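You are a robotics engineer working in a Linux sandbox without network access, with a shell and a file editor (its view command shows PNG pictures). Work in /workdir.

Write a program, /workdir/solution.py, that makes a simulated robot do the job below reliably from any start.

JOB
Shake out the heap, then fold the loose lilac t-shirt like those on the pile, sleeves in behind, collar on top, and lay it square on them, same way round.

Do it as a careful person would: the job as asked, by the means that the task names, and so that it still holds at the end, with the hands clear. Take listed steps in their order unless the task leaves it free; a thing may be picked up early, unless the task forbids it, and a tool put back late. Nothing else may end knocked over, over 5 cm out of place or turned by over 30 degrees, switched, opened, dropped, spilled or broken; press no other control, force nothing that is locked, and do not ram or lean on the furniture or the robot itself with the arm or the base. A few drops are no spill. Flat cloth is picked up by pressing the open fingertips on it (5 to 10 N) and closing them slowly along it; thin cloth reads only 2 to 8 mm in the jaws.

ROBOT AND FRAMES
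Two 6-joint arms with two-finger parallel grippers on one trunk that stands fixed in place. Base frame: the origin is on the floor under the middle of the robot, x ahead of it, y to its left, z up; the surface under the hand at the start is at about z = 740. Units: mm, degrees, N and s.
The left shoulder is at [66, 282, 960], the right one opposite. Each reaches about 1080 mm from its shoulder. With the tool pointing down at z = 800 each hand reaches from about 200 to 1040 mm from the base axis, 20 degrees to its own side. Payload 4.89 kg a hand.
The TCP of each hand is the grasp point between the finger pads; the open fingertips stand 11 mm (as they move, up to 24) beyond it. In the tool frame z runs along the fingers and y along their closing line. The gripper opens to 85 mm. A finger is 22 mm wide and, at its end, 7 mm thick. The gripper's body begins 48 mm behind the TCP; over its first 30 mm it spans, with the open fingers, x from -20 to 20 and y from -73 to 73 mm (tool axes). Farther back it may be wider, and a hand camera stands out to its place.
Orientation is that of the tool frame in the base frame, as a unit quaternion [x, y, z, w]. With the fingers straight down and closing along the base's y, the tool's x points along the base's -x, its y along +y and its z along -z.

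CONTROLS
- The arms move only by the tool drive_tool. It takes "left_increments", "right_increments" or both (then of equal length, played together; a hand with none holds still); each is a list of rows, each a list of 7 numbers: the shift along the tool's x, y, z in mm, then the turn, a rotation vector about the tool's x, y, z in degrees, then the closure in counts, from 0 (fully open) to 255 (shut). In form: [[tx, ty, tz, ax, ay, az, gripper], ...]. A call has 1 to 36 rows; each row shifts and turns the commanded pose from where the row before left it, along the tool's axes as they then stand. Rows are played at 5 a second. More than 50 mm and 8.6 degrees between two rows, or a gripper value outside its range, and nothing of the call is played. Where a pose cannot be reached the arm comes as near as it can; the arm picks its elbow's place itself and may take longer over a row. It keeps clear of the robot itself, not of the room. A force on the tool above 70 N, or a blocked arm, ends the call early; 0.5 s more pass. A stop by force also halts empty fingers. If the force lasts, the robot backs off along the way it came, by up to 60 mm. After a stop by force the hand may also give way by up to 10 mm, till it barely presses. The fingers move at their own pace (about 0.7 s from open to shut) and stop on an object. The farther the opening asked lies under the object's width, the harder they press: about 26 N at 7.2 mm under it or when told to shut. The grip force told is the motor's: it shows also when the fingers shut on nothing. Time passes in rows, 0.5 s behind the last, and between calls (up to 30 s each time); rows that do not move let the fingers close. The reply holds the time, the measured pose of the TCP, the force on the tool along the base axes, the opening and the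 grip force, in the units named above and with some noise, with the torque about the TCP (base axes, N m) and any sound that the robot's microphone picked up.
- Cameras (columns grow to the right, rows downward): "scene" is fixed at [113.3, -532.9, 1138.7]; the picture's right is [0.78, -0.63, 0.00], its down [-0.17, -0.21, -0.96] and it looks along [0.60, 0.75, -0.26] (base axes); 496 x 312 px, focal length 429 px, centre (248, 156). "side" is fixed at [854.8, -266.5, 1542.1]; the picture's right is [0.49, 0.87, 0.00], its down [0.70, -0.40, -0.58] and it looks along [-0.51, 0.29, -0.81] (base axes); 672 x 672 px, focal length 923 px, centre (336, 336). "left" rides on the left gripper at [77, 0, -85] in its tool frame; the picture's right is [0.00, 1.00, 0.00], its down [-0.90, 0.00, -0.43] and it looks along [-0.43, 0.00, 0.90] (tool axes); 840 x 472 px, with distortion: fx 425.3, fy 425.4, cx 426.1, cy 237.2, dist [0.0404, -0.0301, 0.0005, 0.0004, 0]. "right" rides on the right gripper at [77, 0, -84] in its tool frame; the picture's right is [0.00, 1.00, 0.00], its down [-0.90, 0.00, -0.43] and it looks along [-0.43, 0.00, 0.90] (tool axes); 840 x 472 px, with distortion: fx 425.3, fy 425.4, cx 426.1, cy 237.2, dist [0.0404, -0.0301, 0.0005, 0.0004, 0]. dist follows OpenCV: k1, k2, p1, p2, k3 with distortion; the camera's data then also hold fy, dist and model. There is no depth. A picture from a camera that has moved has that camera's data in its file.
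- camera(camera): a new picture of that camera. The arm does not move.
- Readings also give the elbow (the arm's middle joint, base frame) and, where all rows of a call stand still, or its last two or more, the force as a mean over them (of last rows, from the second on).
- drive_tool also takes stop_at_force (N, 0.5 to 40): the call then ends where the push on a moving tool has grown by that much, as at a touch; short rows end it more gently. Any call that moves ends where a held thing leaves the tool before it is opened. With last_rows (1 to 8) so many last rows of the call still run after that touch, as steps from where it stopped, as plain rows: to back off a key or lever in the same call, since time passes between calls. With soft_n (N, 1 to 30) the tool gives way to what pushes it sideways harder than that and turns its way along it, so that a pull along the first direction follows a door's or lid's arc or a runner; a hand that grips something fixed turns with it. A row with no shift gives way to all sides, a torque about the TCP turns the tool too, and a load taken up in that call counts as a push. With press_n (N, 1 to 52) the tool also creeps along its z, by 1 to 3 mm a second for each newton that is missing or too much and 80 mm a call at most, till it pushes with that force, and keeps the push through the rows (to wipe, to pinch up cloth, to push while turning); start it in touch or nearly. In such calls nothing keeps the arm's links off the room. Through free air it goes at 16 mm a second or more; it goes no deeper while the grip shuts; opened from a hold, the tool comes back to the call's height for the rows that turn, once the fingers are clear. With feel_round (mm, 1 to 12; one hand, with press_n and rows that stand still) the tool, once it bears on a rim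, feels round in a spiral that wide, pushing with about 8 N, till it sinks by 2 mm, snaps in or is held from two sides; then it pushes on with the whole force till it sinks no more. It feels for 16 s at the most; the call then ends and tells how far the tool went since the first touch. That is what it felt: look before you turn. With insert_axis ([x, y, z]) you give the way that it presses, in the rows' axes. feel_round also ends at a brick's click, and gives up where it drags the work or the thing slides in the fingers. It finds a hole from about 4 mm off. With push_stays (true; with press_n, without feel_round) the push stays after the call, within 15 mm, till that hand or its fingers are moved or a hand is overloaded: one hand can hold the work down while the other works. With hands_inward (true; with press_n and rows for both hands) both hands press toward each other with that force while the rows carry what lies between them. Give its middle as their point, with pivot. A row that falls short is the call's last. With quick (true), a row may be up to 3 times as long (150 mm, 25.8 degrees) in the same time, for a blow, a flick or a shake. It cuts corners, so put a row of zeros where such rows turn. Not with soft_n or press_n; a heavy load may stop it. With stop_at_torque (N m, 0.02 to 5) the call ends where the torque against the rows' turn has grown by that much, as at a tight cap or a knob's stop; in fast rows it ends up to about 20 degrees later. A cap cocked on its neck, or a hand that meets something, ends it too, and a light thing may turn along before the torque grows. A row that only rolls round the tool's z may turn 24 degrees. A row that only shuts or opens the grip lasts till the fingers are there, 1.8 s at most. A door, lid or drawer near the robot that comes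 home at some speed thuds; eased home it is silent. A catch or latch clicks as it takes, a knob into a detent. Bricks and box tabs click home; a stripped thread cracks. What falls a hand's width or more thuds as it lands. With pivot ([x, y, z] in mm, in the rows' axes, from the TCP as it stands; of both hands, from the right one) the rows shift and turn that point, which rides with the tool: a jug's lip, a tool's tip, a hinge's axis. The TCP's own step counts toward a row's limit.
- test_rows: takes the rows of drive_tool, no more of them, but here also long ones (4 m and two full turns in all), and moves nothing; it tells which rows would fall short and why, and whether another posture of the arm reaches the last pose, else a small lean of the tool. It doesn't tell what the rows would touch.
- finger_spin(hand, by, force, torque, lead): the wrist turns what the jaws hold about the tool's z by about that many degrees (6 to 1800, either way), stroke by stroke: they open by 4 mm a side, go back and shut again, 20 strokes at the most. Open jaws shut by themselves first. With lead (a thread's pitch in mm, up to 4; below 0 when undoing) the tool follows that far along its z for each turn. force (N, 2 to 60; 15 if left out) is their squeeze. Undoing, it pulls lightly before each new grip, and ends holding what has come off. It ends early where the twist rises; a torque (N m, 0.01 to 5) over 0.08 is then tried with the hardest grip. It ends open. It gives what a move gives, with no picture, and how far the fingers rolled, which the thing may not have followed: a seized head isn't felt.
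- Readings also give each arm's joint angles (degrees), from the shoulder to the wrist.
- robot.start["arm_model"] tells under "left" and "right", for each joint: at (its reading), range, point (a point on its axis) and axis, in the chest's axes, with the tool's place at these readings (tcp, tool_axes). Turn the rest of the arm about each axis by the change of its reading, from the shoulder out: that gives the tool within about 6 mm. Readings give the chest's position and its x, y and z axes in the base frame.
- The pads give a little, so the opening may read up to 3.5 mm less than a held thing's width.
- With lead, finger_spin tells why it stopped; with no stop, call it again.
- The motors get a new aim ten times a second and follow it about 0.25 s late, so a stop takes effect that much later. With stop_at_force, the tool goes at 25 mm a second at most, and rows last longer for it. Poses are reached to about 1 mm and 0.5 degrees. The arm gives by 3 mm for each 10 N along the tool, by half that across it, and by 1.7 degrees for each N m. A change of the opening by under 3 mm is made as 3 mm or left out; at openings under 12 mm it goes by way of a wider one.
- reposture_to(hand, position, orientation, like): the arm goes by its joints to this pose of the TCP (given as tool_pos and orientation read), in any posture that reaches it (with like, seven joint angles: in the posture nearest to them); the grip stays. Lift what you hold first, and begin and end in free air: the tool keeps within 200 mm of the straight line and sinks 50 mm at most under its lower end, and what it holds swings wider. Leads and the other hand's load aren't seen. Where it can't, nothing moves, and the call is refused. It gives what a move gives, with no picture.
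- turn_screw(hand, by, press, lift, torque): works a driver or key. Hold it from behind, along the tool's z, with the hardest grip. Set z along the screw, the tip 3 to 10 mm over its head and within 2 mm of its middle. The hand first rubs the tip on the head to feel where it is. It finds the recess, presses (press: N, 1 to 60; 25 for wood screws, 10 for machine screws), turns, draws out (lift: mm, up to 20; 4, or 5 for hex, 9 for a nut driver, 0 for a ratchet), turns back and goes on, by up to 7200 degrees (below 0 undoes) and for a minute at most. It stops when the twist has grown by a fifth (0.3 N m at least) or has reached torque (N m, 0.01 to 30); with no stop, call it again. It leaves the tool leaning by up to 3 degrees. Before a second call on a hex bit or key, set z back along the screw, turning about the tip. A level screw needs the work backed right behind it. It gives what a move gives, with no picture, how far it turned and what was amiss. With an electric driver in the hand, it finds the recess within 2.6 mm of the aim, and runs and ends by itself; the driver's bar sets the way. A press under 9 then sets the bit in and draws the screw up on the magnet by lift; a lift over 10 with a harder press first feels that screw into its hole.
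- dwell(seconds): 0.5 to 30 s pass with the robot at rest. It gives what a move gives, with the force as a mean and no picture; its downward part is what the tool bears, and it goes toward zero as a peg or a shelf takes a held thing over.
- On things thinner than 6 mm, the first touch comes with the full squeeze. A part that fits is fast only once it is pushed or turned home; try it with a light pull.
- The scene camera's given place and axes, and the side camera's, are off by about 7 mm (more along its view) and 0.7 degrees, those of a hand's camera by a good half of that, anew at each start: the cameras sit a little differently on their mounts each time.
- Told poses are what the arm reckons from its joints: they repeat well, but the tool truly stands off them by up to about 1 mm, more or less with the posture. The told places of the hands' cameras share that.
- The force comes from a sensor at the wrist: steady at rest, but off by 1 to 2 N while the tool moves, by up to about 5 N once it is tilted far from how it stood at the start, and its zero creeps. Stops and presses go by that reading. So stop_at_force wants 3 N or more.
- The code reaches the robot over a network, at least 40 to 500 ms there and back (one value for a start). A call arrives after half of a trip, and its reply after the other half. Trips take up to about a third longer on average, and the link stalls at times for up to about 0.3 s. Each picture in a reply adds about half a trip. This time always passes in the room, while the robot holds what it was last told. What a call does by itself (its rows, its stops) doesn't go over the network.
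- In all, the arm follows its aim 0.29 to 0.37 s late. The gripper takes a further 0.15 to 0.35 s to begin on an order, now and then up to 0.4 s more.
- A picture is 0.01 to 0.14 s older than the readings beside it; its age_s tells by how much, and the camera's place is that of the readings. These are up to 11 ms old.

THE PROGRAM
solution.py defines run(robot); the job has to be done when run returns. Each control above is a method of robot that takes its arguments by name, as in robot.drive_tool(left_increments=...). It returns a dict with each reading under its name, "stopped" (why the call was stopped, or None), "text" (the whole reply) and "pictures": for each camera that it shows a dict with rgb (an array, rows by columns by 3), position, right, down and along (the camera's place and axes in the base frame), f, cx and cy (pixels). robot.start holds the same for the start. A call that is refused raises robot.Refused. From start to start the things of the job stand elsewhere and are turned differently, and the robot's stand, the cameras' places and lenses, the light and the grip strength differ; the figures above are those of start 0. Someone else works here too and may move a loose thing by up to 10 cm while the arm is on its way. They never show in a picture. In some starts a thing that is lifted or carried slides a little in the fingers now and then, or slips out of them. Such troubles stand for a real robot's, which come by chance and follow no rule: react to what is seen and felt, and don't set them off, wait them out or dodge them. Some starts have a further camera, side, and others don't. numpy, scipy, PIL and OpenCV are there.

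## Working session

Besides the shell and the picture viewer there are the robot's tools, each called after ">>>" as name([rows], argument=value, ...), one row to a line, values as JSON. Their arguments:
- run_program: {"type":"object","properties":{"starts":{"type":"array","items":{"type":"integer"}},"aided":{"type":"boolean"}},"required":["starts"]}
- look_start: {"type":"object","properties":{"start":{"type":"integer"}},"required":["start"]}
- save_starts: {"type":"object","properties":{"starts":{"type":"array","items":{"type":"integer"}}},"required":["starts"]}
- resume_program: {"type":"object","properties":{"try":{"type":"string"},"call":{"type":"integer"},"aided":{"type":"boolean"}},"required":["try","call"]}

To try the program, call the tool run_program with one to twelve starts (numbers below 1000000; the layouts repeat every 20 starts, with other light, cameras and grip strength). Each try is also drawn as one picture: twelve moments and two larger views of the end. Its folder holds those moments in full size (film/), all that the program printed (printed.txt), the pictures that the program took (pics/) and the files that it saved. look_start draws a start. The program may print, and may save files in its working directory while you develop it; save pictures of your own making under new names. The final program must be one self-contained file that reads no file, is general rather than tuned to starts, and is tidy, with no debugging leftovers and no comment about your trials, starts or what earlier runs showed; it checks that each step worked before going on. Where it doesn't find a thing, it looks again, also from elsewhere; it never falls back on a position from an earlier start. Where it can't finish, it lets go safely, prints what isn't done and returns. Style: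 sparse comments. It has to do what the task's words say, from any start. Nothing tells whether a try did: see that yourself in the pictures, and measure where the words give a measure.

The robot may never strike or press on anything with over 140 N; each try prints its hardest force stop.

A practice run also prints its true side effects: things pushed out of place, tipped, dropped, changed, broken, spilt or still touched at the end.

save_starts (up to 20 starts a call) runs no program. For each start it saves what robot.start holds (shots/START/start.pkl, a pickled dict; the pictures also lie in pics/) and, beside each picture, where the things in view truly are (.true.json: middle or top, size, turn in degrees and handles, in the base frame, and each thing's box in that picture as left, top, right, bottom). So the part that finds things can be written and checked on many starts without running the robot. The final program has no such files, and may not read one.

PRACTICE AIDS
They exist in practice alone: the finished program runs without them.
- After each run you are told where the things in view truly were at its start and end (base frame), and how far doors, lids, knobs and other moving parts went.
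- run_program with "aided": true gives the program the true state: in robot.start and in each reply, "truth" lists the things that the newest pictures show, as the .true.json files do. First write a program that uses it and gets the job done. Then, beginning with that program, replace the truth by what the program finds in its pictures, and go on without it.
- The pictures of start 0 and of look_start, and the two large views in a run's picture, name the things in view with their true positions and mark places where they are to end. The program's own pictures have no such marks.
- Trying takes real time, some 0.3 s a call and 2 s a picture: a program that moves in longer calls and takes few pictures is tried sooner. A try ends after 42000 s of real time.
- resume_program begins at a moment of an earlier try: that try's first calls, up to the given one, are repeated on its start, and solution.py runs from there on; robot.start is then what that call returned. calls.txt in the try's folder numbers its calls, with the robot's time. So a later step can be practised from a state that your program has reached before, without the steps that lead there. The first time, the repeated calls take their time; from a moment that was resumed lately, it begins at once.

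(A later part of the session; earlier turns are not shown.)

```bash
cd /workdir; ls; ls dev; wc -l dev/*.py
```

```text
dev
pics
runs
shots
solution.py
start0
a_motion.py
b_vision.py
c1.py
c2.py
c_job.py
cloth.py
d_debug.py
f1.py
f2.py
f3.py
f4.py
go.py
h.py
heaps
jit.py
kin.py
lib.py
m.png
m_left.png
m_right.png
m_scene.png
m_side.png
mk.sh
mock.py
mock0.py
mont.py
old_motion.py
p1.py
p2.py
p3.py
p4.py
piletex.png
r1.py
sol.py
summ.py
t1.py
t2.py
t3.py
util.py
v1.py
v2.py
v3.py
v4.py
v5.py
   195 dev/a_motion.py
   229 dev/b_vision.py
    22 dev/c1.py
    14 dev/c2.py
   485 dev/c_job.py
   171 dev/cloth.py
    77 dev/d_debug.py
    50 dev/f1.py
    24 dev/f2.py
    22 dev/f3.py
    18 dev/f4.py
    10 dev/go.py
    22 dev/h.py
   127 dev/jit.py
    36 dev/kin.py
   107 dev/lib.py
   227 dev/mock.py
    54 dev/mock0.py
    20 dev/mont.py
   154 dev/old_motion.py
    26 dev/p1.py
    10 dev/p2.py
   246 dev/p3.py
    52 dev/p4.py
     9 dev/r1.py
   986 dev/sol.py
     8 dev/summ.py
    23 dev/t1.py
    25 dev/t2.py
    11 dev/t3.py
    21 dev/util.py
    12 dev/v1.py
     9 dev/v2.py
     8 dev/v3.py
     6 dev/v4.py
    10 dev/v5.py
  3526 total
```

```bash
cd /workdir/dev; cat a_motion.py; cat b_vision.py
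```

```text
"""Shakes out a heaped t-shirt, folds it like those on the pile and lays it on them."""
from collections import namedtuple

import cv2
import numpy as np
from scipy.spatial.transform import Rotation as Rot

HANDS = ("left", "right")
SIDE = {"left": 1, "right": -1}
TABLE = 740.0
DOWN = Rot.from_quat([0, 1, 0, 0])
FINGERTIP = np.array([0, 0, 24.0])
SHUT, AJAR, WIDE = 0.0, 46.0, 85.0


class Setback(Exception):
    """A step did not work; the shirt has to be taken up afresh."""


def norm(v):
    return np.linalg.norm(v, axis=-1)


def unit(v):
    return np.asarray(v, float) / max(norm(v), 1e-9)


def heading(v):
    return np.degrees(np.arctan2(v[1], v[0]))


def toward(angle):
    return np.array([np.cos(np.radians(angle)), np.sin(np.radians(angle))])


def left_of(v):
    return np.array([-v[1], v[0]])


def wrap(angle, period=360):
    return (angle + period / 2) % period - period / 2


def at(xy, height):
    return np.array([xy[0], xy[1], TABLE + height])


class Frame:
    """Flat coordinates (ahead, to the left) about an origin."""

    def __init__(self, origin, angle):
        self.origin, self.angle = np.array(origin, float), angle
        self.axes = np.array([toward(angle), toward(angle + 90)])

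    def local(self, points):
        return (np.asarray(points)[..., :2] - self.origin) @ self.axes.T

    def point(self, ahead, left=0.0):
        return self.origin + np.array([ahead, left]) @ self.axes

    def pair(self, ahead, width, height):
        """Both hands side by side, their cameras facing each other."""
        return {h: dict(pos=at(self.point(ahead, SIDE[h] * width / 2), height), yaw=self.angle - 90 * SIDE[h])
                for h in HANDS}


def frame_between(left, right):
    return Frame((left[:2] + right[:2]) / 2, wrap(heading(left - right) - 90))


def arm_base(hand):
    return np.array([60.0, 420.0 * SIDE[hand]])


def arm_plane(hand, p):
    """Heading of the arm's vertical plane, and the distance of p along it."""
    d = p[:2] - arm_base(hand)
    r = max(norm(d), 140)
    return heading(d) + SIDE[hand] * np.degrees(np.arcsin(127 / r)), np.sqrt(r * r - 127 ** 2)


TILTS = np.arange(-40.0, 96.0, 0.5)


def best_tilt(hand, p):
    """The least lean of the tool in the arm's plane that leaves the arm some reach to spare.

    Returns the lean and what is then left of the reach (below 0: out of reach)."""
    s, c = np.sin(np.radians(TILTS)), np.cos(np.radians(TILTS))
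    out, up = arm_plane(hand, p)[1] - 266 * s, p[2] - 960 + 266 * c
    outer = 814 - np.hypot(out - 100 * c, up - 100 * s)
    inner = out - np.interp(up, [200, 400], [252, 130])
    cost = np.abs(TILTS) + 0.05 * np.maximum(40 - outer, 0) ** 2 + 0.2 * np.maximum(16 - inner, 0) ** 2
    cost += 4 * np.maximum(TILTS - np.interp(p[2] - TABLE, [0, 60, 300], [35, 55, 95]), 0)
    i = np.argmin(cost)
    return TILTS[i], min(outer[i], inner[i] + 10)


def leaning(hand, p, yaw):
    """Fingers down and turned by yaw, then leant along the arm as far as it takes to reach p."""
    plane = arm_plane(hand, p)[0]
    yaw = plane + np.clip(wrap(yaw - plane), -160, 160)
    axis = np.append(toward(plane - 90), 0)
    return Rot.from_rotvec(best_tilt(hand, p)[0] * axis, degrees=True) * Rot.from_euler("z", yaw, degrees=True) * DOWN


def within_reach(hand, p):
    """p, drawn toward the arm's base if it lies too far out."""
    p = np.array(p, float)
    while best_tilt(hand, p)[1] < 3 and arm_plane(hand, p)[1] > 500:
        p[:2] -= 4 * unit(p[:2] - arm_base(hand))
    return p


def arms_apart(left, right):
    """How far the two arms pass each other, seen from above, with the hands at these points."""
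    t = np.linspace(0.3, 1, 15)[:, None]
    a, b = (arm_base(h) + t * (p[:2] - arm_base(h)) for h, p in zip(HANDS, (left, right)))
    return norm(a[:, None] - b).min()


class Arms:
    """Moves the fingertips of both hands through waypoints given in the base frame."""

    def __init__(self, robot):
        self.robot = robot
        self.now = robot.start
        self.opening = {h: WIDE for h in HANDS}
        self.yaw = {h: heading(self.rot(h).apply([0, 1, 0])) - 90 for h in HANDS}

    def rot(self, hand):
        return Rot.from_quat(self.now[hand + "_orientation"])

    def pos(self, hand):
        return self.now[hand + "_tool_pos"] + self.rot(hand).apply(FINGERTIP)

    def force(self, hand):
        return np.array(self.now[hand + "_contact_force"], float)

    def holds(self, hand):
        return self.opening[hand] == SHUT and self.now[hand + "_finger_gap"] > 0.7

    def drive(self, rows, **options):
        """Plays the rows; returns why they were cut short, if they were."""
        for h, r in rows.items():
            self.opening[h] = WIDE * (1 - r[-1][6] / 255)
        try:
            self.now = self.robot.drive_tool(**{h + "_increments": r for h, r in rows.items()}, **options)
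        except self.robot.Refused as refusal:
            self.now = self.robot.dwell(seconds=0.5)
            return str(refusal)
        return self.now["stopped"]

    def still(self, hands, openings, **options):
        rows = [[0, 0, 0, 0, 0, 0, round(255 * (1 - o / WIDE))] for o in openings]
        return self.drive({h: rows for h in hands}, **options)

    def go(self, *legs, step=90.0):
        """Each leg maps a hand to a position or to a dict with pos, yaw and opening.

        A leg may give its own step (mm per row) or a least number of rows, or keep the tool's lean (stiff).
        Returns the legs that were left undone."""
        hands = [h for h in HANDS if any(h in leg for leg in legs)]
        state = {h: (self.pos(h), self.rot(h), self.opening[h]) for h in hands}
        rows, passed = {h: [] for h in hands}, []
        for k, leg in enumerate(legs):
            goal = dict(state)
            for h in set(hands) & set(leg):
                want = leg[h] if isinstance(leg[h], dict) else {"pos": leg[h]}
                self.yaw[h] = want.get("yaw", self.yaw[h])
                pos = within_reach(h, want["pos"])
                rot = state[h][1] if leg.get("stiff") else leaning(h, pos, self.yaw[h])
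                goal[h] = (pos, rot, want.get("opening", state[h][2]))
            spin = {h: (state[h][1].inv() * goal[h][1]).as_rotvec(degrees=True) for h in hands}
            n = max(leg.get("rows", 1), *(norm(spin[h]) / 18 for h in hands),
                    *(norm(goal[h][0] - state[h][0]) / leg.get("step", step) for h in hands))
            n = int(np.ceil(n - 1e-3))
            for h in hands:
                (p, r, _), (q, _, opening) = state[h], goal[h]
                turn = Rot.from_rotvec(spin[h] / n, degrees=True)
                for _ in range(n):
                    shift = r.inv().apply((q - p) / n) + FINGERTIP - turn.apply(FINGERTIP)
                    rows[h].append([*map(float, shift), *map(float, spin[h] / n), round(255 * (1 - opening / WIDE))])
                    r = r * turn
            passed += [(k, [state[h][0] + (goal[h][0] - state[h][0]) * (i + 0.5) / n for h in hands]) for i in range(n)]
            state = goal
        for i in range(0, len(rows[hands[0]]), 36):
            part = {h: rows[h][i:i + 36] for h in hands}
            quick = any(norm(r[:3]) > 49.9 or norm(r[3:6]) > 8.5 for h in hands for r in part[h])
            if self.drive(part, quick=quick):
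                here = np.array([self.pos(h) for h in hands])
                return legs[min(passed[i:i + 36], key=lambda row: norm(row[1] - here).sum())[0]:]
        return ()


RES = 2.0
CORNER = np.array([100.0, -900.0])
GRID = np.stack(np.meshgrid(np.arange(CORNER[0], 1250, RES), np.arange(CORNER[1], 900, RES), indexing="ij"), -1)
LILAC = np.array([0.10, 0.24])  # log(R/G) and log(B/G) of the cloth, less those of the table
RIB_PERIOD = 12.9

Table = namedtuple("Table", "near far right")
Pile = namedtuple("Pile", "frame length width")
Corner = namedtuple("Corner", "tip inward angle kind hem_way score")


def project(pic, points):
    d = points - pic["position"]
    z = np.maximum(d @ pic["along"], 1e-3)
    x, y = np.clip(d @ pic["right"] / z, -9, 9), np.clip(d @ pic["down"] / z, -9, 9)
    k1, k2, p1, p2, k3 = pic.get("dist", np.zeros(5))
    r2 = np.minimum(x * x + y * y, 1.7)
    s = 1 + r2 * (k1 + r2 * (k2 + r2 * k3))
    x, y = x * s + 2 * p1 * x * y + p2 * (r2 + 2 * x * x), y * s + p1 * (r2 + 2 * y * y) + 2 * p2 * x * y
    return np.stack([pic["f"] * x + pic["cx"], pic.get("fy", pic["f"]) * y + pic["cy"]], -1)


def blur(image, mm):
    return cv2.GaussianBlur(image.astype(np.float32), (0, 0), mm / RES)


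def disc(mm):
    n = 2 * int(round(mm / RES)) + 1
    return cv2.getStructuringElement(cv2.MORPH_ELLIPSE, (n, n))


def grown(mask, mm):
    return (cv2.dilate if mm > 0 else cv2.erode)(mask.astype(np.uint8), disc(abs(mm))) > 0


def sample(image, points):
    ij = ((np.asarray(points) - CORNER) / RES).astype(np.float32)
    flat = ij.reshape(-1, ij.shape[-2], 2)
    return cv2.remap(image.astype(np.float32), flat[..., 1], flat[..., 0], cv2.INTER_LINEAR).reshape(ij.shape[:-1])


def patches(mask, least=4000):
    """The connected parts of a mask that cover so many square mm, the largest first."""
    n, labels, stats, _ = cv2.connectedComponentsWithStats(mask.astype(np.uint8))
    order = 1 + np.argsort(-stats[1:, cv2.CC_STAT_AREA])
    return [labels == i for i in order if stats[i, cv2.CC_STAT_AREA] * RES ** 2 >= least]


class View:
    """A hand camera's picture, mapped onto a level plane above the table."""

    def __init__(self, pic, height, white=None):
        uv = project(pic, np.dstack([GRID, np.full(GRID.shape[:2], TABLE + height)])).astype(np.float32)
        pixels_per_cell = RES * pic["f"] / (pic["position"][2] - TABLE)
        rgb = cv2.GaussianBlur(pic["rgb"].astype(np.float32), (0, 0), max(0.3, 0.4 * pixels_per_cell))
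        log = np.log(cv2.remap(rgb, uv[..., 0], uv[..., 1], cv2.INTER_LINEAR) + 4)
        self.shade = log.mean(-1)
        tint = blur(log[..., [0, 2]] - log[..., [1]], 2)
        middle = (np.abs(GRID - [680, 100]) < [260, 520]).all(-1) & (self.shade > 3)
        level = np.percentile(self.shade[middle], 80) if middle.any() else 5.0
        self.white = np.median(tint[middle & (self.shade > level - 0.1)], 0) if white is None else white
        tint -= self.white
        self.seen = ~grown(self.shade < level - 1.3, 4)
        lilac = (tint @ LILAC > 0.5 * LILAC @ LILAC) & (tint[..., 0] > -0.02) & (self.shade > level - 1.7)
        self.lilac = grown(grown(lilac, -3), 3)
        self.bare = (norm(tint) < 0.12) & (self.shade > level - 0.6)
        inner = grown(self.lilac, -4).astype(np.float32)
        self.detail = inner * (blur(self.shade, 1.2) - blur(self.shade * inner, 7) / (blur(inner, 7) + 1e-6))

    def ribs(self, centre, radius=30):
        """Heading of the knit's ribs, which run from hem to collar, and their contrast."""
        near = (norm(GRID - centre) < radius) & (self.detail != 0)
        if near.sum() < 60:
            return 0.0, 0.0
        angles = np.arange(0, 180, 4)
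        phase = GRID[near] @ toward(angles + 90) * 2 * np.pi / RIB_PERIOD
        wave = 2 * np.abs(np.clip(self.detail[near], -0.04, 0.04) @ np.exp(1j * phase)) / near.sum()
        return angles[wave.argmax()], wave.max()


def find_table(view):
    top = view.bare | view.lilac
    band = (GRID[0, :, 1] > -380) & (GRID[0, :, 1] < 100)
    rows = GRID[top[:, band].mean(1) > 0.4, 0, 0]
    if len(rows) < 200:
        return None
    band = (GRID[:, 0, 0] > rows[0] + 100) & (GRID[:, 0, 0] < rows[0] + 400)
    columns = GRID[0, top[band].mean(0) > 0.6, 1]
    return Table(rows[0], rows[-1], columns[0])


def extents(points, step=6.0):
    """For strips across the first coordinate: its value and the least and greatest second coordinate."""
    index = ((points[:, 0] - points[:, 0].min()) // step).astype(int)
    low, high = np.full(index.max() + 1, np.inf), np.full(index.max() + 1, -np.inf)
    np.minimum.at(low, index, points[:, 1])
    np.maximum.at(high, index, points[:, 1])
    kept = np.isfinite(low)
    return (points[:, 0].min() + step * (np.nonzero(kept)[0] + 0.5)), low[kept] - RES / 2, high[kept] + RES / 2


def line_through(x, y):
    """Slope and offset of a line that a few stray points do not bend."""
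    i, j = np.triu_indices(len(x), max(1, len(x) // 3))
    slope = np.median((y[j] - y[i]) / (x[j] - x[i]))
    return slope, np.median(y - slope * x)


def centre_line(points, frame, start, end):
    """The frame, moved onto the middle of the cloth's two side edges between start and end."""
    for _ in range(2):
        ahead, low, high = extents(frame.local(points))
        part = (ahead > start) & (ahead < end)
        if part.sum() < 8:
            raise Setback("the shirt is not where it was laid")
        slope, offset = line_through(ahead[part], (low + high)[part] / 2)
        frame = Frame(frame.point(0, offset), frame.angle + np.degrees(np.arctan(slope)))
    return frame


def find_pile(view):
    """The neat oblong among the lilac patches; its frame stands mid-way along its near edge."""
    found = []
    for patch in patches(view.lilac, 60000):
        points = GRID[patch]
        centre, sides, angle = cv2.minAreaRect(points.astype(np.float32))
        frame = Frame(centre, wrap(angle + 90 * (sides[1] > sides[0]), 180))
        if patch.sum() * RES ** 2 < 0.84 * sides[0] * sides[1] or not 1.15 < max(sides) / min(sides) < 1.55:
            continue
        frame = centre_line(points, frame, -0.42 * max(sides), 0.3 * max(sides))
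        local = frame.local(points)
        ahead, low, high = extents(local)
        width = np.median(high - low)
        across, near, far = extents(local[:, ::-1])
        start = np.median(near[np.abs(across) < 0.4 * width])
        found.append(Pile(Frame(frame.point(start), frame.angle), np.percentile(far, 95) - start, width))
    return max(found, key=lambda pile: pile.frame.origin[1], default=None)


def footprint(pile, margin):
    local = pile.frame.local(GRID) - [pile.length / 2, 0]
    return (np.abs(local) < np.array([pile.length, pile.width]) / 2 + margin).all(-1)


def outline(mask):
    """Points every 2 mm round the mask, counter-clockwise."""
    contours = cv2.findContours((blur(mask, 2) > 0.5).astype(np.uint8), cv2.RETR_EXTERNAL, cv2.CHAIN_APPROX_NONE)[0]
    points = CORNER + RES * max(contours, key=len)[:, 0, ::-1]
    if cv2.contourArea(points.astype(np.float32), True) < 0:
        points = points[::-1]
    points = sum(np.roll(points, k, 0) for k in (-2, -1, 0, 1, 2)) / 5
    way = np.concatenate([[0], np.cumsum(norm(np.diff(points, axis=0)))])
    return np.stack([np.interp(np.arange(0, way[-1], 2), way, points[:, k]) for k in (0, 1)], -1)


def stitching(view, tip, edge, inward):
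    """How dark a line runs along this edge, a finger's width inside it."""
    across = left_of(edge) * np.sign(left_of(edge) @ inward)
    lines = [tip + np.outer(np.linspace(25, 75, 26), edge) + np.outer(np.linspace(a, a + b, 26), across)
             for a in range(10, 27, 2) for b in (-4, 0, 4)]
    return -np.percentile(sample(view.detail, lines), 65, axis=1).min()


def find_corners(view, mask):
    """The outline's tips; kind says whether one is a corner of the hem or of a sleeve."""
    points = outline(mask)
    n = len(points)
    before, after = np.roll(points, 20, 0) - points, np.roll(points, -20, 0) - points
    angles = np.degrees(np.arctan2(after[:, 0] * before[:, 1] - after[:, 1] * before[:, 0],
                                   (after * before).sum(1))) % 360
    corners = []
    for i in np.nonzero(angles < 135)[0]:
        if angles[i] > angles[np.arange(i - 18, i + 19) % n].min():
            continue
        edges, bend = [], 0.0
        for sense in (-1, 1):
            run = points[(i + sense * np.arange(6, 34)) % n]
            _, spread, axes = np.linalg.svd(run - run.mean(0))
            edges.append(axes[0] * np.sign(axes[0] @ (run[-1] - run[0])))
            bend = max(bend, spread[1] / np.sqrt(len(run)))
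        angle = abs(wrap(heading(edges[0]) - heading(edges[1])))
        inward = unit(unit(before[i]) + unit(after[i]))
        ribs, contrast = view.ribs(points[i] + 55 * inward)
        off = np.array([abs(wrap(heading(e) - ribs, 180)) for e in edges])
        stitch = np.array([stitching(view, points[i], e, inward) for e in edges])
        kind, hem_way, score = None, None, 0.0
        if abs(angle - 90) < 25 and contrast > 0.007:
            score = 1 - abs(angle - 88) / 50 - bend / 6
            if off.min() < 16 and off.max() > 70:
                kind, hem_way = "hem", edges[off.argmax()]
                score += min(stitch[off.argmax()] / 0.02, 1) - 0.5
            elif off.min() > 20 and off.max() < 68:
                kind = "sleeve"
                score += min(stitch.max() / 0.02, 1) - 0.5
        corners.append(Corner(points[i], inward, angles[i], kind if score > 0.25 else None, hem_way, score))
    return corners


def shift_between(view, mask, place):
    """How far the cloth round place lies in this view from where the mask has it."""
    i, j = ((place - CORNER) / RES).astype(int)
    half, search = 45, 55
    pad = half + search
    window = np.pad(view.seen * (2.0 * view.lilac - 1), pad)[i + search:i + pad + half, j + search:j + pad + half]
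    before = np.pad(2.0 * mask - 1, pad, constant_values=-1)[i:i + 2 * pad, j:j + 2 * pad]
    if np.abs(window).mean() < 0.2:
        return np.zeros(2)
    fit = cv2.matchTemplate(before.astype(np.float32), window.astype(np.float32), cv2.TM_CCORR) / np.abs(window).sum()
    shifts = RES * (search - np.stack(np.indices(fit.shape), -1))
    return shifts.reshape(-1, 2)[np.argmax(fit - 0.002 * norm(shifts))]


def neckline(view, frame):
    """Contrast of the front's deep collar band at the frame's origin, which is at the collar; it points to the hem."""
    turn = np.radians(np.linspace(-62, 62, 42))
    shade = blur(view.shade, 1.5)
    shifts = np.stack(np.meshgrid(np.arange(-24, 25, 3), np.arange(-30, 31, 4)), -1).reshape(-1, 1, 2)
    best = -np.inf
    for half_width in (70, 80, 90):
        for lean in (-12, 0, 12):
            axes = Frame(frame.origin, frame.angle + lean).axes
            rings = [sample(shade, frame.origin + (shifts + np.stack(
                [10 + (88 + d) * np.cos(turn), (half_width + d) * np.sin(turn)], -1)) @ axes)
                for d in (-15, -10, -5, 6, 11, 16)]
            step = (np.mean(rings[3:], 0) - np.mean(rings[:3], 0)).reshape(-1, 7, 6).mean(-1)
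            best = max(best, np.sort(step, axis=1)[:, 1].max())
    return best
```

```bash
cd /workdir/dev; cat c_job.py
```

```text
SHIRT_LENGTH, HEM_WIDTH = 700.0, 476.0
SLEEVE_TIP = np.array([190.0, 352.0])  # from the collar, and from the middle
PILE_HEIGHT, SIDE_TABLE = 40.0, 20.0


class Moved(Exception):
    """The shirt no longer lies where it was seen."""


class Job:
    closing = (0.5, 0.0)
    shoulder_inset, shoulder_opening, sweep = 12, 50, 0

    def __init__(self, robot):
        self.robot, self.arms = robot, Arms(robot)
        self.white = {}
        self.table = self.pile = self.view = self.shirt = None
        self.let_go_at = []
        self.change_hands = False

    def note(self, *words):
        pass

    # Looking

    def look(self, hand, height=4):
        view = View(self.robot.camera(camera=hand)["pictures"][hand], height, self.white.get(hand))
        self.white[hand] = view.white
        return view

    def loose_cloth(self, view):
        on_table = (GRID[..., 0] > self.table.near - 25) & ~footprint(self.pile, 16)
        found = patches(view.lilac & on_table)
        if not found:
            raise Setback("the shirt is not in view")
        return found[0]

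    def overlook(self, x, left_y, right_y, height=580):
        arms = self.arms
        clear = {h: at(arms.pos(h), max(arms.pos(h)[2] - TABLE, 130)) for h in HANDS}
        self.move({**clear, "stiff": True},
                  {h: dict(pos=at((x, y), height), yaw=0, opening=WIDE) for h, y in zip(HANDS, (left_y, right_y))},
                  step=110)

    def find_places(self):
        for x, left_y, right_y, height in ((350, 380, -150, 580), (450, 520, -250, 560), (350, 250, -300, 640)):
            self.overlook(x, left_y, right_y, height)
            self.pile = self.pile or find_pile(self.look("left", 30))
            self.table = self.table or find_table(self.look("right", 0))
            if self.pile and self.table:
                return True
        return False

    def survey(self, y=-80.0, height=4):
        self.overlook(self.table.near + 100, max(self.pile.frame.point(180)[1], y + 400), y)
        pile = find_pile(self.look("left", 30))
        if pile and abs(pile.width - self.pile.width) < 15 and abs(pile.length - self.pile.length) < 20:
            if norm(pile.frame.origin - self.pile.frame.origin) < 160:
                self.pile = pile
        self.view = self.look("right", height)
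        self.shirt = self.loose_cloth(self.view)
        self.note("survey")
        return GRID[self.shirt]

    def pile_edge(self):
        return GRID[footprint(self.pile, 0)][:, 1].min()

    def ground(self, place):
        ahead, left = self.pile.frame.local(place)
        if -12 < ahead < self.pile.length + 12 and abs(left) < self.pile.width / 2 + 12:
            return PILE_HEIGHT
        return SIDE_TABLE if place[1] < self.table.right + 25 else 0.0

    # Handling

    def move(self, *legs, step=90.0):
        held = [h for h in HANDS if self.arms.holds(h)]
        for _ in range(3):
            legs = self.arms.go(*legs, step=step)
            if not all(self.arms.holds(h) for h in held):
                raise Setback("the shirt slipped out of the fingers")
            if not legs:
                return
            step = min(step, 48.0)
        raise Setback("an arm could not make its move")

    def pinch(self, spots, opening=AJAR, thickness=4, check=True):
        """Spots map a hand to a place and a yaw; the fingers close square to that yaw."""
        over, places = {}, {h: np.array(spots[h][0], float) for h in spots}
        for h, (place, yaw) in spots.items():
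            if abs(best_tilt(h, at(place, self.ground(place)))[0]) > 9:
                yaw = arm_plane(h, place)[0]
            over[h] = dict(pos=at(place, self.ground(place) + 130), yaw=yaw, opening=opening)
        self.move(over, step=110)
        for h in spots if check else ():
            shift = shift_between(self.look(h, thickness), self.view.lilac, places[h])
            self.note("shift", h, shift)
            if norm(shift) > 25:
                raise Moved()
            places[h] += shift
        clearance = thickness + np.interp(opening, [45, 85], [6, -4])
        self.move(*[{h: at(p, self.ground(p) + z) for h, p in places.items()} for z in (60, clearance)], step=48)
        self.arms.still(spots, [opening] * 3, press_n=6)
        self.note("pressed")
        self.arms.still(spots, [opening * part for part in self.closing])
        self.note("pinched")
        if not all(self.arms.holds(h) for h in spots):
            raise Setback("the fingers caught no cloth")

    def let_go(self, hands=HANDS, opening=AJAR):
        self.let_go_at = [self.arms.pos(h)[:2] for h in hands]
        self.arms.still(hands, [opening])

    def tip_spot(self, hand, tip, inward, yaw=None, inset=20):
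        """A pinch across a tip of the cloth, with the hand turned as little as may be from yaw."""
        yaw = arm_plane(hand, tip)[0] if yaw is None else yaw
        return tip + inset * inward, yaw + wrap(heading(inward) - yaw, 180)

    def tauten(self, frame, ahead, height, width, most, limit=2.0):
        """Draws the hands apart until the cloth pulls back; returns how far they then stand apart."""
        def pull():
            return (self.arms.force("right") - self.arms.force("left"))[:2] @ frame.axes[1] / 2

        slack = pull()
        while width < most and pull() - slack < limit:
            width = min(most, width + 32)
            self.move({**frame.pair(ahead, width, height), "stiff": True}, {"rows": 2})
            self.note("taut", width, pull() - slack)
        return width

    def shake(self, depth, times):
        top = {h: self.arms.pos(h) for h in HANDS if self.arms.holds(h)}
        low = {h: p - [0, 0, depth] for h, p in top.items()}
        self.move(*[{**low, "stiff": True}, {}, {**top, "stiff": True}, {}] * times, step=145)

    # Shaking out

    def loose_end(self, points):
        middle = points.mean(0)
        handy = points[(points[:, 0] > self.table.near + 30) & (points[:, 0] < self.table.far - 60)
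                       & (np.abs(norm(points - arm_base("right")) - 610) < 290)]
        if not len(handy):
            handy = points
        tip = handy[np.argmax(norm(handy - middle) - 0.3 * handy[:, 1])]
        return tip, unit(points[norm(points - tip) < 70].mean(0) - tip)

    def shake_and_trail(self):
        """Shakes the shirt from the right hand and trails it on the table; returns its free tip and its length."""
        x = self.table.near + 280
        start = self.arms.pos("right")
        self.move({"right": at(start, start[2] - TABLE + 120)},
                  {"right": dict(pos=at((x - 20, -60), 450), yaw=30),
                   "left": dict(pos=at((x - 150, 420), 450), yaw=0, opening=WIDE)},
                  {"right": at((x - 20, -60), 950)})
        self.shake(140, 3)
        end = at((x, -540), 310)
        self.move({"right": at((x, -10), 850)}, {"rows": 2}, {"right": end, "left": at((x - 130, -40), 440)}, step=62)
        self.view = self.look("left")
        points = GRID[self.loose_cloth(self.view)]
        points = points[points[:, 1] > end[1] + 60]
        if not len(points):
            raise Setback("the shirt is not in view")
        reach = norm(points - end[:2])
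        tip = points[reach > reach.max() - 6].mean(0)
        self.note("trail", tip, reach.max() + 290)
        return tip, unit(points[norm(points - tip) < 70].mean(0) - tip), reach.max() + 290

    def shake_out(self, points):
        tip, inward = self.loose_end(points)
        self.pinch({"right": self.tip_spot("right", tip, inward, inset=28)}, 64, thickness=15)
        for last in (False, False, True):
            tip, inward, length = self.shake_and_trail()
            if length > 690 or (last and length > 520):
                break
            self.move({"right": at((self.arms.pos("right")[0], -700), 130), "left": at((self.table.near + 130, 420), 450)})
            self.let_go(["right"])
            if last:
                raise Setback("the shirt stays tangled")
            self.move({"right": self.arms.pos("right") + [0, 0, 80]})
            self.pinch({"right": self.tip_spot("right", tip, inward)}, check=False)
        self.pinch({"left": self.tip_spot("left", tip, inward, -90)}, check=False)
        self.lay_near(self.hold_up(min(length - 110, 660), 790))

    def hold_up(self, width, most):
        """Lifts the shirt between both hands, draws it taut and shakes it; returns the taut width."""
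        left, right = (self.arms.pos(h) for h in HANDS)
        start, span = frame_between(left, right), norm(left - right)
        goal = Frame((self.table.near + 300, -70), 0)
        between = [Frame(start.origin + t * (goal.origin - start.origin), (1 - t) * start.angle)
                   .pair(0, min(span + t * (width - span), width), 150 + 620 * t) for t in (0.3, 0.6, 1.0)]
        self.move({"left": left + [0, 0, 90], "right": right + [0, 0, 90], "stiff": True}, *between, {"rows": 3})
        width = self.tauten(goal, 0, 770, width, most) - 28
        self.move({**goal.pair(0, width, 770), "stiff": True})
        self.shake(110, 2)
        return width

    def lay_near(self, width):
        """Lays the hanging shirt down, drawing it toward the robot."""
        frame = Frame((max(self.table.near + 70, 345), min(-40, self.pile_edge() - 90 - width / 2)), 0)
        far = 550
        while any(best_tilt(h, want["pos"])[1] < 8 for h, want in frame.pair(far, width, 590).items()):
            far -= 20
        self.move(frame.pair(far, width, 600), {"rows": 2}, frame.pair(far / 2, width, 310), frame.pair(0, width, 32), step=62)
        self.let_go()

    def choose_pair(self):
        """The two corners to lift the shirt by, and whether they are taken for those of the hem."""
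        corners = [c for c in find_corners(self.view, self.shirt) if self.table.near + 12 < c.tip[0] < self.table.far - 25]
        self.note("corners", corners)
        options = []
        for a in corners:
            for b in corners:
                span = norm(b.tip - a.tip)
                dropped = any(norm(b.tip - p) < 70 for p in self.let_go_at)
                if a.kind == "hem" and 260 < span < 520 and unit(b.tip - a.tip) @ a.hem_way > 0.85 and (
                        dropped or (b.kind == "hem" and unit(a.tip - b.tip) @ b.hem_way > 0.7)):
                    options.append((10 + a.score + b.score + span / 200, a, b, "hem"))
                elif a.kind == b.kind == "sleeve" and span > 200:
                    options.append((5 + a.score + b.score, a, b, "sleeves"))
                elif a.kind and span > 250 and b.angle < 120:
                    options.append((a.score + b.score * bool(b.kind) + span / 1000, a, b, "other"))
                if self.change_hands and dropped and span > 330 and any(norm(a.tip - p) < 70 for p in self.let_go_at):
                    options.append((20, a, b, "hem"))
        for _, a, b, kind in sorted(options, key=lambda option: -option[0]):
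            orders = sorted([(a, b), (b, a)], key=lambda pair: -arms_apart(pair[0].tip, pair[1].tip))
            if self.change_hands:
                orders.sort(key=lambda pair: pair[0].tip[0])
            for left, right in orders:
                reach = min(best_tilt(h, at(c.tip + 20 * c.inward, 0))[1] for h, c in zip(HANDS, (left, right)))
                if arms_apart(left.tip, right.tip) > 170 and reach > 3:
                    return left, right, kind
        return None

    def open_out(self):
        """Works the shirt open until it lies face down, its collar toward the robot; returns its middle line."""
        for _ in range(9):
            points = self.survey()
            pair = self.choose_pair() if self.let_go_at else None
            self.change_hands = False
            if pair is None:
                self.shake_out(points)
                continue
            left, right, kind = pair
            frame = frame_between(left.tip, right.tip)
            self.pinch({h: self.tip_spot(h, c.tip, c.inward, frame.angle - 90 * SIDE[h]) for h, c in zip(HANDS, pair)})
            span = norm(left.tip - right.tip)
            least = {"hem": 400, "sleeves": 560, "other": max(span - 60, 400)}[kind]
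            width = self.hold_up(least, 790)
            if kind != "hem" or not 395 < width < 500:
                self.lay_near(width)
                continue
            frame = self.lay_far(width)
            if frame:
                return frame
            self.turn_round(width)
        raise Setback("the shirt would not lie open")

    def lay_far(self, width):
        """Lays the shirt out from its collar by the hem; stops and returns None if its front comes up."""
        hang = SHIRT_LENGTH - 18
        frame = Frame((self.table.near + 22, min(-40, self.pile_edge() - SLEEVE_TIP[1] - 22)), 0)
        while any(best_tilt(h, want["pos"])[1] < 8 for h, want in frame.pair(hang, width, 25).items()):
            frame = Frame(frame.point(-6, 3), 0)
        self.move(frame.pair(-25, width, hang + 50), {"rows": 3}, frame.pair(10, width, hang - 10),
                  frame.pair(320, width, hang - 310), step=58)
        contrast = []
        for h in HANDS:
            view = self.look(h)
            contrast.append(neckline(view, self.collar(GRID[self.loose_cloth(view)], frame)))
        self.note("face", contrast)
        if np.mean(contrast) > 0.055:
            return None
        self.move(frame.pair(hang - 50, width, 72), frame.pair(hang + 8, width, 22), step=58)
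        self.let_go()
        return frame

    def collar(self, points, frame):
        local = frame.local(points)
        local = local[np.abs(local[:, 1]) < 150]
        if len(local) < 100:
            raise Setback("the collar is not in view")
        start = np.percentile(local[:, 0], 0.1)
        top = local[local[:, 0] < start + 28, 1]
        return Frame(frame.point(start, np.clip((top.min() + top.max()) / 2, -40, 40)), frame.angle)

    def turn_round(self, width):
        """Lays the hem down crosswise, so that each hand can take the other's corner."""
        x, y = self.table.near + 290, min(0, self.pile_edge() - 130)
        self.move(*[Frame((x, side), angle).pair(0, width, height) for side, angle, height in (
            (-100, 0, 700), (-130, -30, 680), (-160, -60, 620), (-180, -90, 520), (-180, -90, 300))], step=80)
        self.move(Frame((x, y - 60), -90).pair(0, width, 90), Frame((x, y), -90).pair(0, width, 22), step=60)
        self.let_go()
        self.change_hands = True

    # Folding

    def lying(self, frame, height=4):
        """Looks at the shirt laid along frame: its middle line from the collar, its length and its side edges."""
        points = self.survey(frame.point(350)[1], height)
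        hem = np.percentile(frame.local(points)[:, 0], 99.5)
        frame = centre_line(points, frame, hem - 290, hem - 40)
        local = frame.local(points)
        start, hem = np.percentile(local[np.abs(local[:, 1]) < 110, 0], [0.1, 99.5])
        frame = Frame(frame.point(start), frame.angle)
        return frame, hem - start, extents(frame.local(points))

    def widest(self, edges, hand, start, end):
        """Where the cloth stands out farthest on that hand's side: how far ahead, and how far out."""
        ahead, out = edges[0], edges[2] if hand == "left" else -edges[1]
        part = (ahead > start) & (ahead < end)
        best = out[part].max()
        near = part & (out > best - 3) & (np.abs(ahead - ahead[part][out[part].argmax()]) < 30)
        return np.array([ahead[near].mean(), best])

    def side_spots(self, frame, tips, inset):
        return {h: (frame.point(ahead, SIDE[h] * (out - inset)), frame.angle - 90 * SIDE[h])
                for h, (ahead, out) in tips.items()}

    def spread_sleeves(self, frame):
        frame, length, edges = self.lying(frame)
        body = np.median((edges[2] - edges[1])[(edges[0] > length - 330) & (edges[0] < length - 40)])
        tips = {h: self.widest(edges, h, 70, 300) for h in HANDS}
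        self.note("lying", frame.origin, frame.angle, length, body, tips)
        if abs(body - HEM_WIDTH) > 50 or abs(length - SHIRT_LENGTH) > 70:
            raise Setback("the shirt does not lie flat")
        if min(tip[1] for tip in tips.values()) > SLEEVE_TIP[1] - 25:
            return frame
        self.pinch(self.side_spots(frame, tips, 15))
        ahead, width = length - SHIRT_LENGTH + SLEEVE_TIP[0] + 5, max(tips["left"][1] + tips["right"][1] - 30, 575)
        self.move({**{h: self.arms.pos(h) + [0, 0, 45] for h in HANDS}, "stiff": True},
                  frame.pair(ahead, width, 45), {"rows": 2}, step=45)
        width = self.tauten(frame, ahead, 45, width, 2 * SLEEVE_TIP[1] - 30, limit=1.5)
        ends = frame.pair(ahead, width - 8, 0)
        self.move({h: at(end["pos"], self.ground(end["pos"]) + 10) for h, end in ends.items()}, step=30)
        self.let_go()
        return frame

    def turn_in(self, frame, tips, half_width):
        """Folds what stands out at the sides onto the back."""
        self.pinch(self.side_spots(frame, tips, 17))
        ways = {}
        for h in tips:
            ahead, left = frame.local(self.arms.pos(h))
            radius = max(abs(left) - half_width - 7, 12)
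            ways[h] = [at(frame.point(ahead, left - SIDE[h] * radius * (1 - np.cos(t))), 16 + (8 + 0.7 * radius) * np.sin(t))
                       for t in np.radians([30, 60, 90, 120, 150, 180])]
        if len(ways) == 1 or norm(ways["left"][-1] - ways["right"][-1]) > 130 and (
                ways["left"][-1] - ways["right"][-1])[:2] @ frame.axes[1] > 0:
            self.move(*[{h: way[i] for h, way in ways.items()} for i in range(6)], step=48)
            self.let_go(list(ways), 34)
            return
        self.move(*[{h: way[i] for h, way in ways.items()} for i in range(2)], *[{"left": p} for p in ways["left"][2:]], step=48)
        self.let_go(["left"], 34)
        above = self.arms.pos("left") + [0, 0, 110]
        self.move({"left": above}, {"left": above + [0, 300, 90]}, *[{"right": p, "step": 60} for p in ways["right"][2:]])
        self.let_go(["right"], 34)

    def fold_sides(self, frame):
        half = self.pile.width / 2 + 3
        frame, length, edges = self.lying(frame)
        collar = self.collar(GRID[self.shirt], frame)
        contrast = neckline(self.view, collar)
        tips = {h: self.widest(edges, h, 70, 300) for h in HANDS}
        self.note("flat", frame.origin, frame.angle, length, tips, frame.local(collar.origin), contrast)
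        if contrast > 0.07:
            raise Setback("the shirt lies face up")
        self.turn_in(frame, tips, half)
        for tidy in (True, True, False):
            points = self.survey(frame.point(350)[1], 8)
            edges = extents(frame.local(points))
            tips = {h: self.widest(edges, h, 0, length + 50) for h in HANDS}
            self.note("strip", tips, (edges[2][::12]).round(), (edges[1][::12]).round())
            tips = {h: (min(ahead, edges[0][-1] - 20), out) for h, (ahead, out) in tips.items() if out > half + 22}
            if not tips or not tidy:
                break
            self.turn_in(frame, tips, half - 6)
        return centre_line(points, frame, 60, length - 60)

    def shoulder_spots(self, frame, points, sense, inset):
        """Pinches across the shoulder seam, by the corners of the end that sense points to."""
        local = frame.local(points) * [sense, 1]
        end = local[:, 0].max()
        ahead, low, high = extents(local)
        part = (ahead > end - 110) & (ahead < end - 55)
        spots = {}
        for h, out in zip(HANDS, (np.median(high[part]) - 28, np.median(low[part]) + 28)):
            edge = np.percentile(local[np.abs(local[:, 1] - out) < 10, 0], 99.5)
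            spots[h] = frame.point(sense * (edge - inset), out), frame.angle - 90 * SIDE[h]
        return spots, sense * end

    def fold_across(self, frame):
        """Lifts the shoulders and lays them on the hem."""
        points = GRID[self.shirt]
        spots, collar = self.shoulder_spots(frame, points, -1, self.shoulder_inset)
        hem = np.percentile(frame.local(points)[:, 0], 99)
        self.pinch(spots, self.shoulder_opening, thickness=8)
        left, right = (self.arms.pos(h) for h in HANDS)
        hands = Frame((left + right)[:2] / 2, frame.angle)
        width, start = abs((left - right)[:2] @ frame.axes[1]), frame.local(hands.origin)[0]
        beyond = 2 * (self.pile.length + 9) + 12 - (hem - collar)
        top = self.pile.length + 9 - (start - collar)
        self.move(hands.pair(10, width, 70), hands.pair(40, width, 220), hands.pair(50, width, top + 50), step=50)
        view = self.look("left", 6)
        local = hands.local(GRID[self.loose_cloth(view)])
        across, _, far = extents(local[np.abs(local[:, 1]) < 100][:, ::-1])
        end = np.median(far) + beyond - (start - collar)
        self.note("across", np.median(far), end, top, width)
        self.move(hands.pair(end - top, width, top + 12), hands.pair(end - 60, width, 85), hands.pair(end, width, 26), step=50)
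        self.let_go(opening=40)
        if self.sweep:
            self.move(hands.pair(end, width, 18), hands.pair(end + self.sweep, width, 18), step=25)
        return Frame(hands.point(end - top), frame.angle)

    def onto_pile(self, frame):
        points = self.survey(frame.point(180)[1], 16)
        frame = centre_line(points, frame, 30, 300)
        spots, far = self.shoulder_spots(frame, points, 1, 16)
        near = np.percentile(frame.local(points)[:, 0], 1)
        edges = extents(frame.local(points))
        self.note("packet", far - near, (edges[2][::8]).round(), (edges[1][::8]).round(),
                  neckline(self.view, Frame(frame.point(far), frame.angle + 180)))
        self.pinch(spots, 56, thickness=16)
        left, right = (self.arms.pos(h) for h in HANDS)
        hands = Frame((left + right)[:2] / 2, frame.angle)
        width, (ahead, aside) = abs((left - right)[:2] @ frame.axes[1]), frame.local(hands.origin)
        hang = ahead - near
        goal = Frame(self.pile.frame.point((self.pile.length - far + near) / 2, aside), self.pile.frame.angle)
        diagonal, short = unit(goal.point(hang, width) - goal.origin), 0
        while best_tilt("right", at(goal.point(hang, -width / 2) - short * diagonal, 65))[1] < 12:
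            short += 5
        lay = Frame(goal.origin - short * diagonal, goal.angle)
        high = PILE_HEIGHT + hang
        self.move(hands.pair(-20, width, 70), hands.pair(-hang / 2, width, hang / 2 + 70), hands.pair(-hang * 0.7, width, high + 40),
                  lay.pair(-15, width, high + 40), {"rows": 3}, step=50)
        self.note("hanging", hang, width, short)
        self.move(lay.pair(-10, width, high + 5), lay.pair(hang / 2, width, high - hang / 2 + 10),
                  lay.pair(hang - 30, width, PILE_HEIGHT + 45), lay.pair(hang, width, PILE_HEIGHT + 22), step=45)
        if short:
            self.let_go(["right"], 40)
            self.move({"right": self.arms.pos("right") + [-50, -60, 90], "step": 60},
                      {"left": goal.pair(hang, width, PILE_HEIGHT + 22)["left"]}, step=25)
        self.let_go(["left"] if short else HANDS, 40)

    def inspect(self):
        middle = self.pile.frame.point(self.pile.length / 2)
        self.overlook(middle[0] - 90, middle[1], -200, 400)
        self.view = self.look("left", 55)
        self.note("inspect")

    def attempt(self):
        frame = self.open_out()
        frame = self.spread_sleeves(frame)
        frame = self.fold_sides(frame)
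        frame = self.fold_across(frame)
        self.onto_pile(frame)
        self.inspect()

    def put_down(self):
        """Lowers whatever is still held and opens both hands."""
        held = [h for h in HANDS if self.arms.holds(h)]
        if held:
            x, y = self.table.near + 300, min(-80, self.pile_edge() - 330)
            spread = 180 * (len(held) - 1)
            free = {h: at((self.table.near + 130, 450 * SIDE[h]), 400) for h in HANDS if h not in held}
            self.arms.go({h: self.arms.pos(h) + [0, 0, 60] for h in HANDS},
                         {**free, **{h: at((x + 120, y + SIDE[h] * spread), 450) for h in held}},
                         {h: at((x - 120, y + SIDE[h] * spread), 70) for h in held}, step=70)
        self.arms.still(HANDS, [AJAR])


def run(robot):
    job = Job(robot)
    if not job.find_places():
        print("Not done: the pile or the table was not found.")
        return
    for _ in range(5):
        try:
            job.attempt()
            return
        except Moved:
            job.note("moved")
        except Setback as setback:
            job.note("setback", setback)
            job.put_down()
    print("Not done")
```

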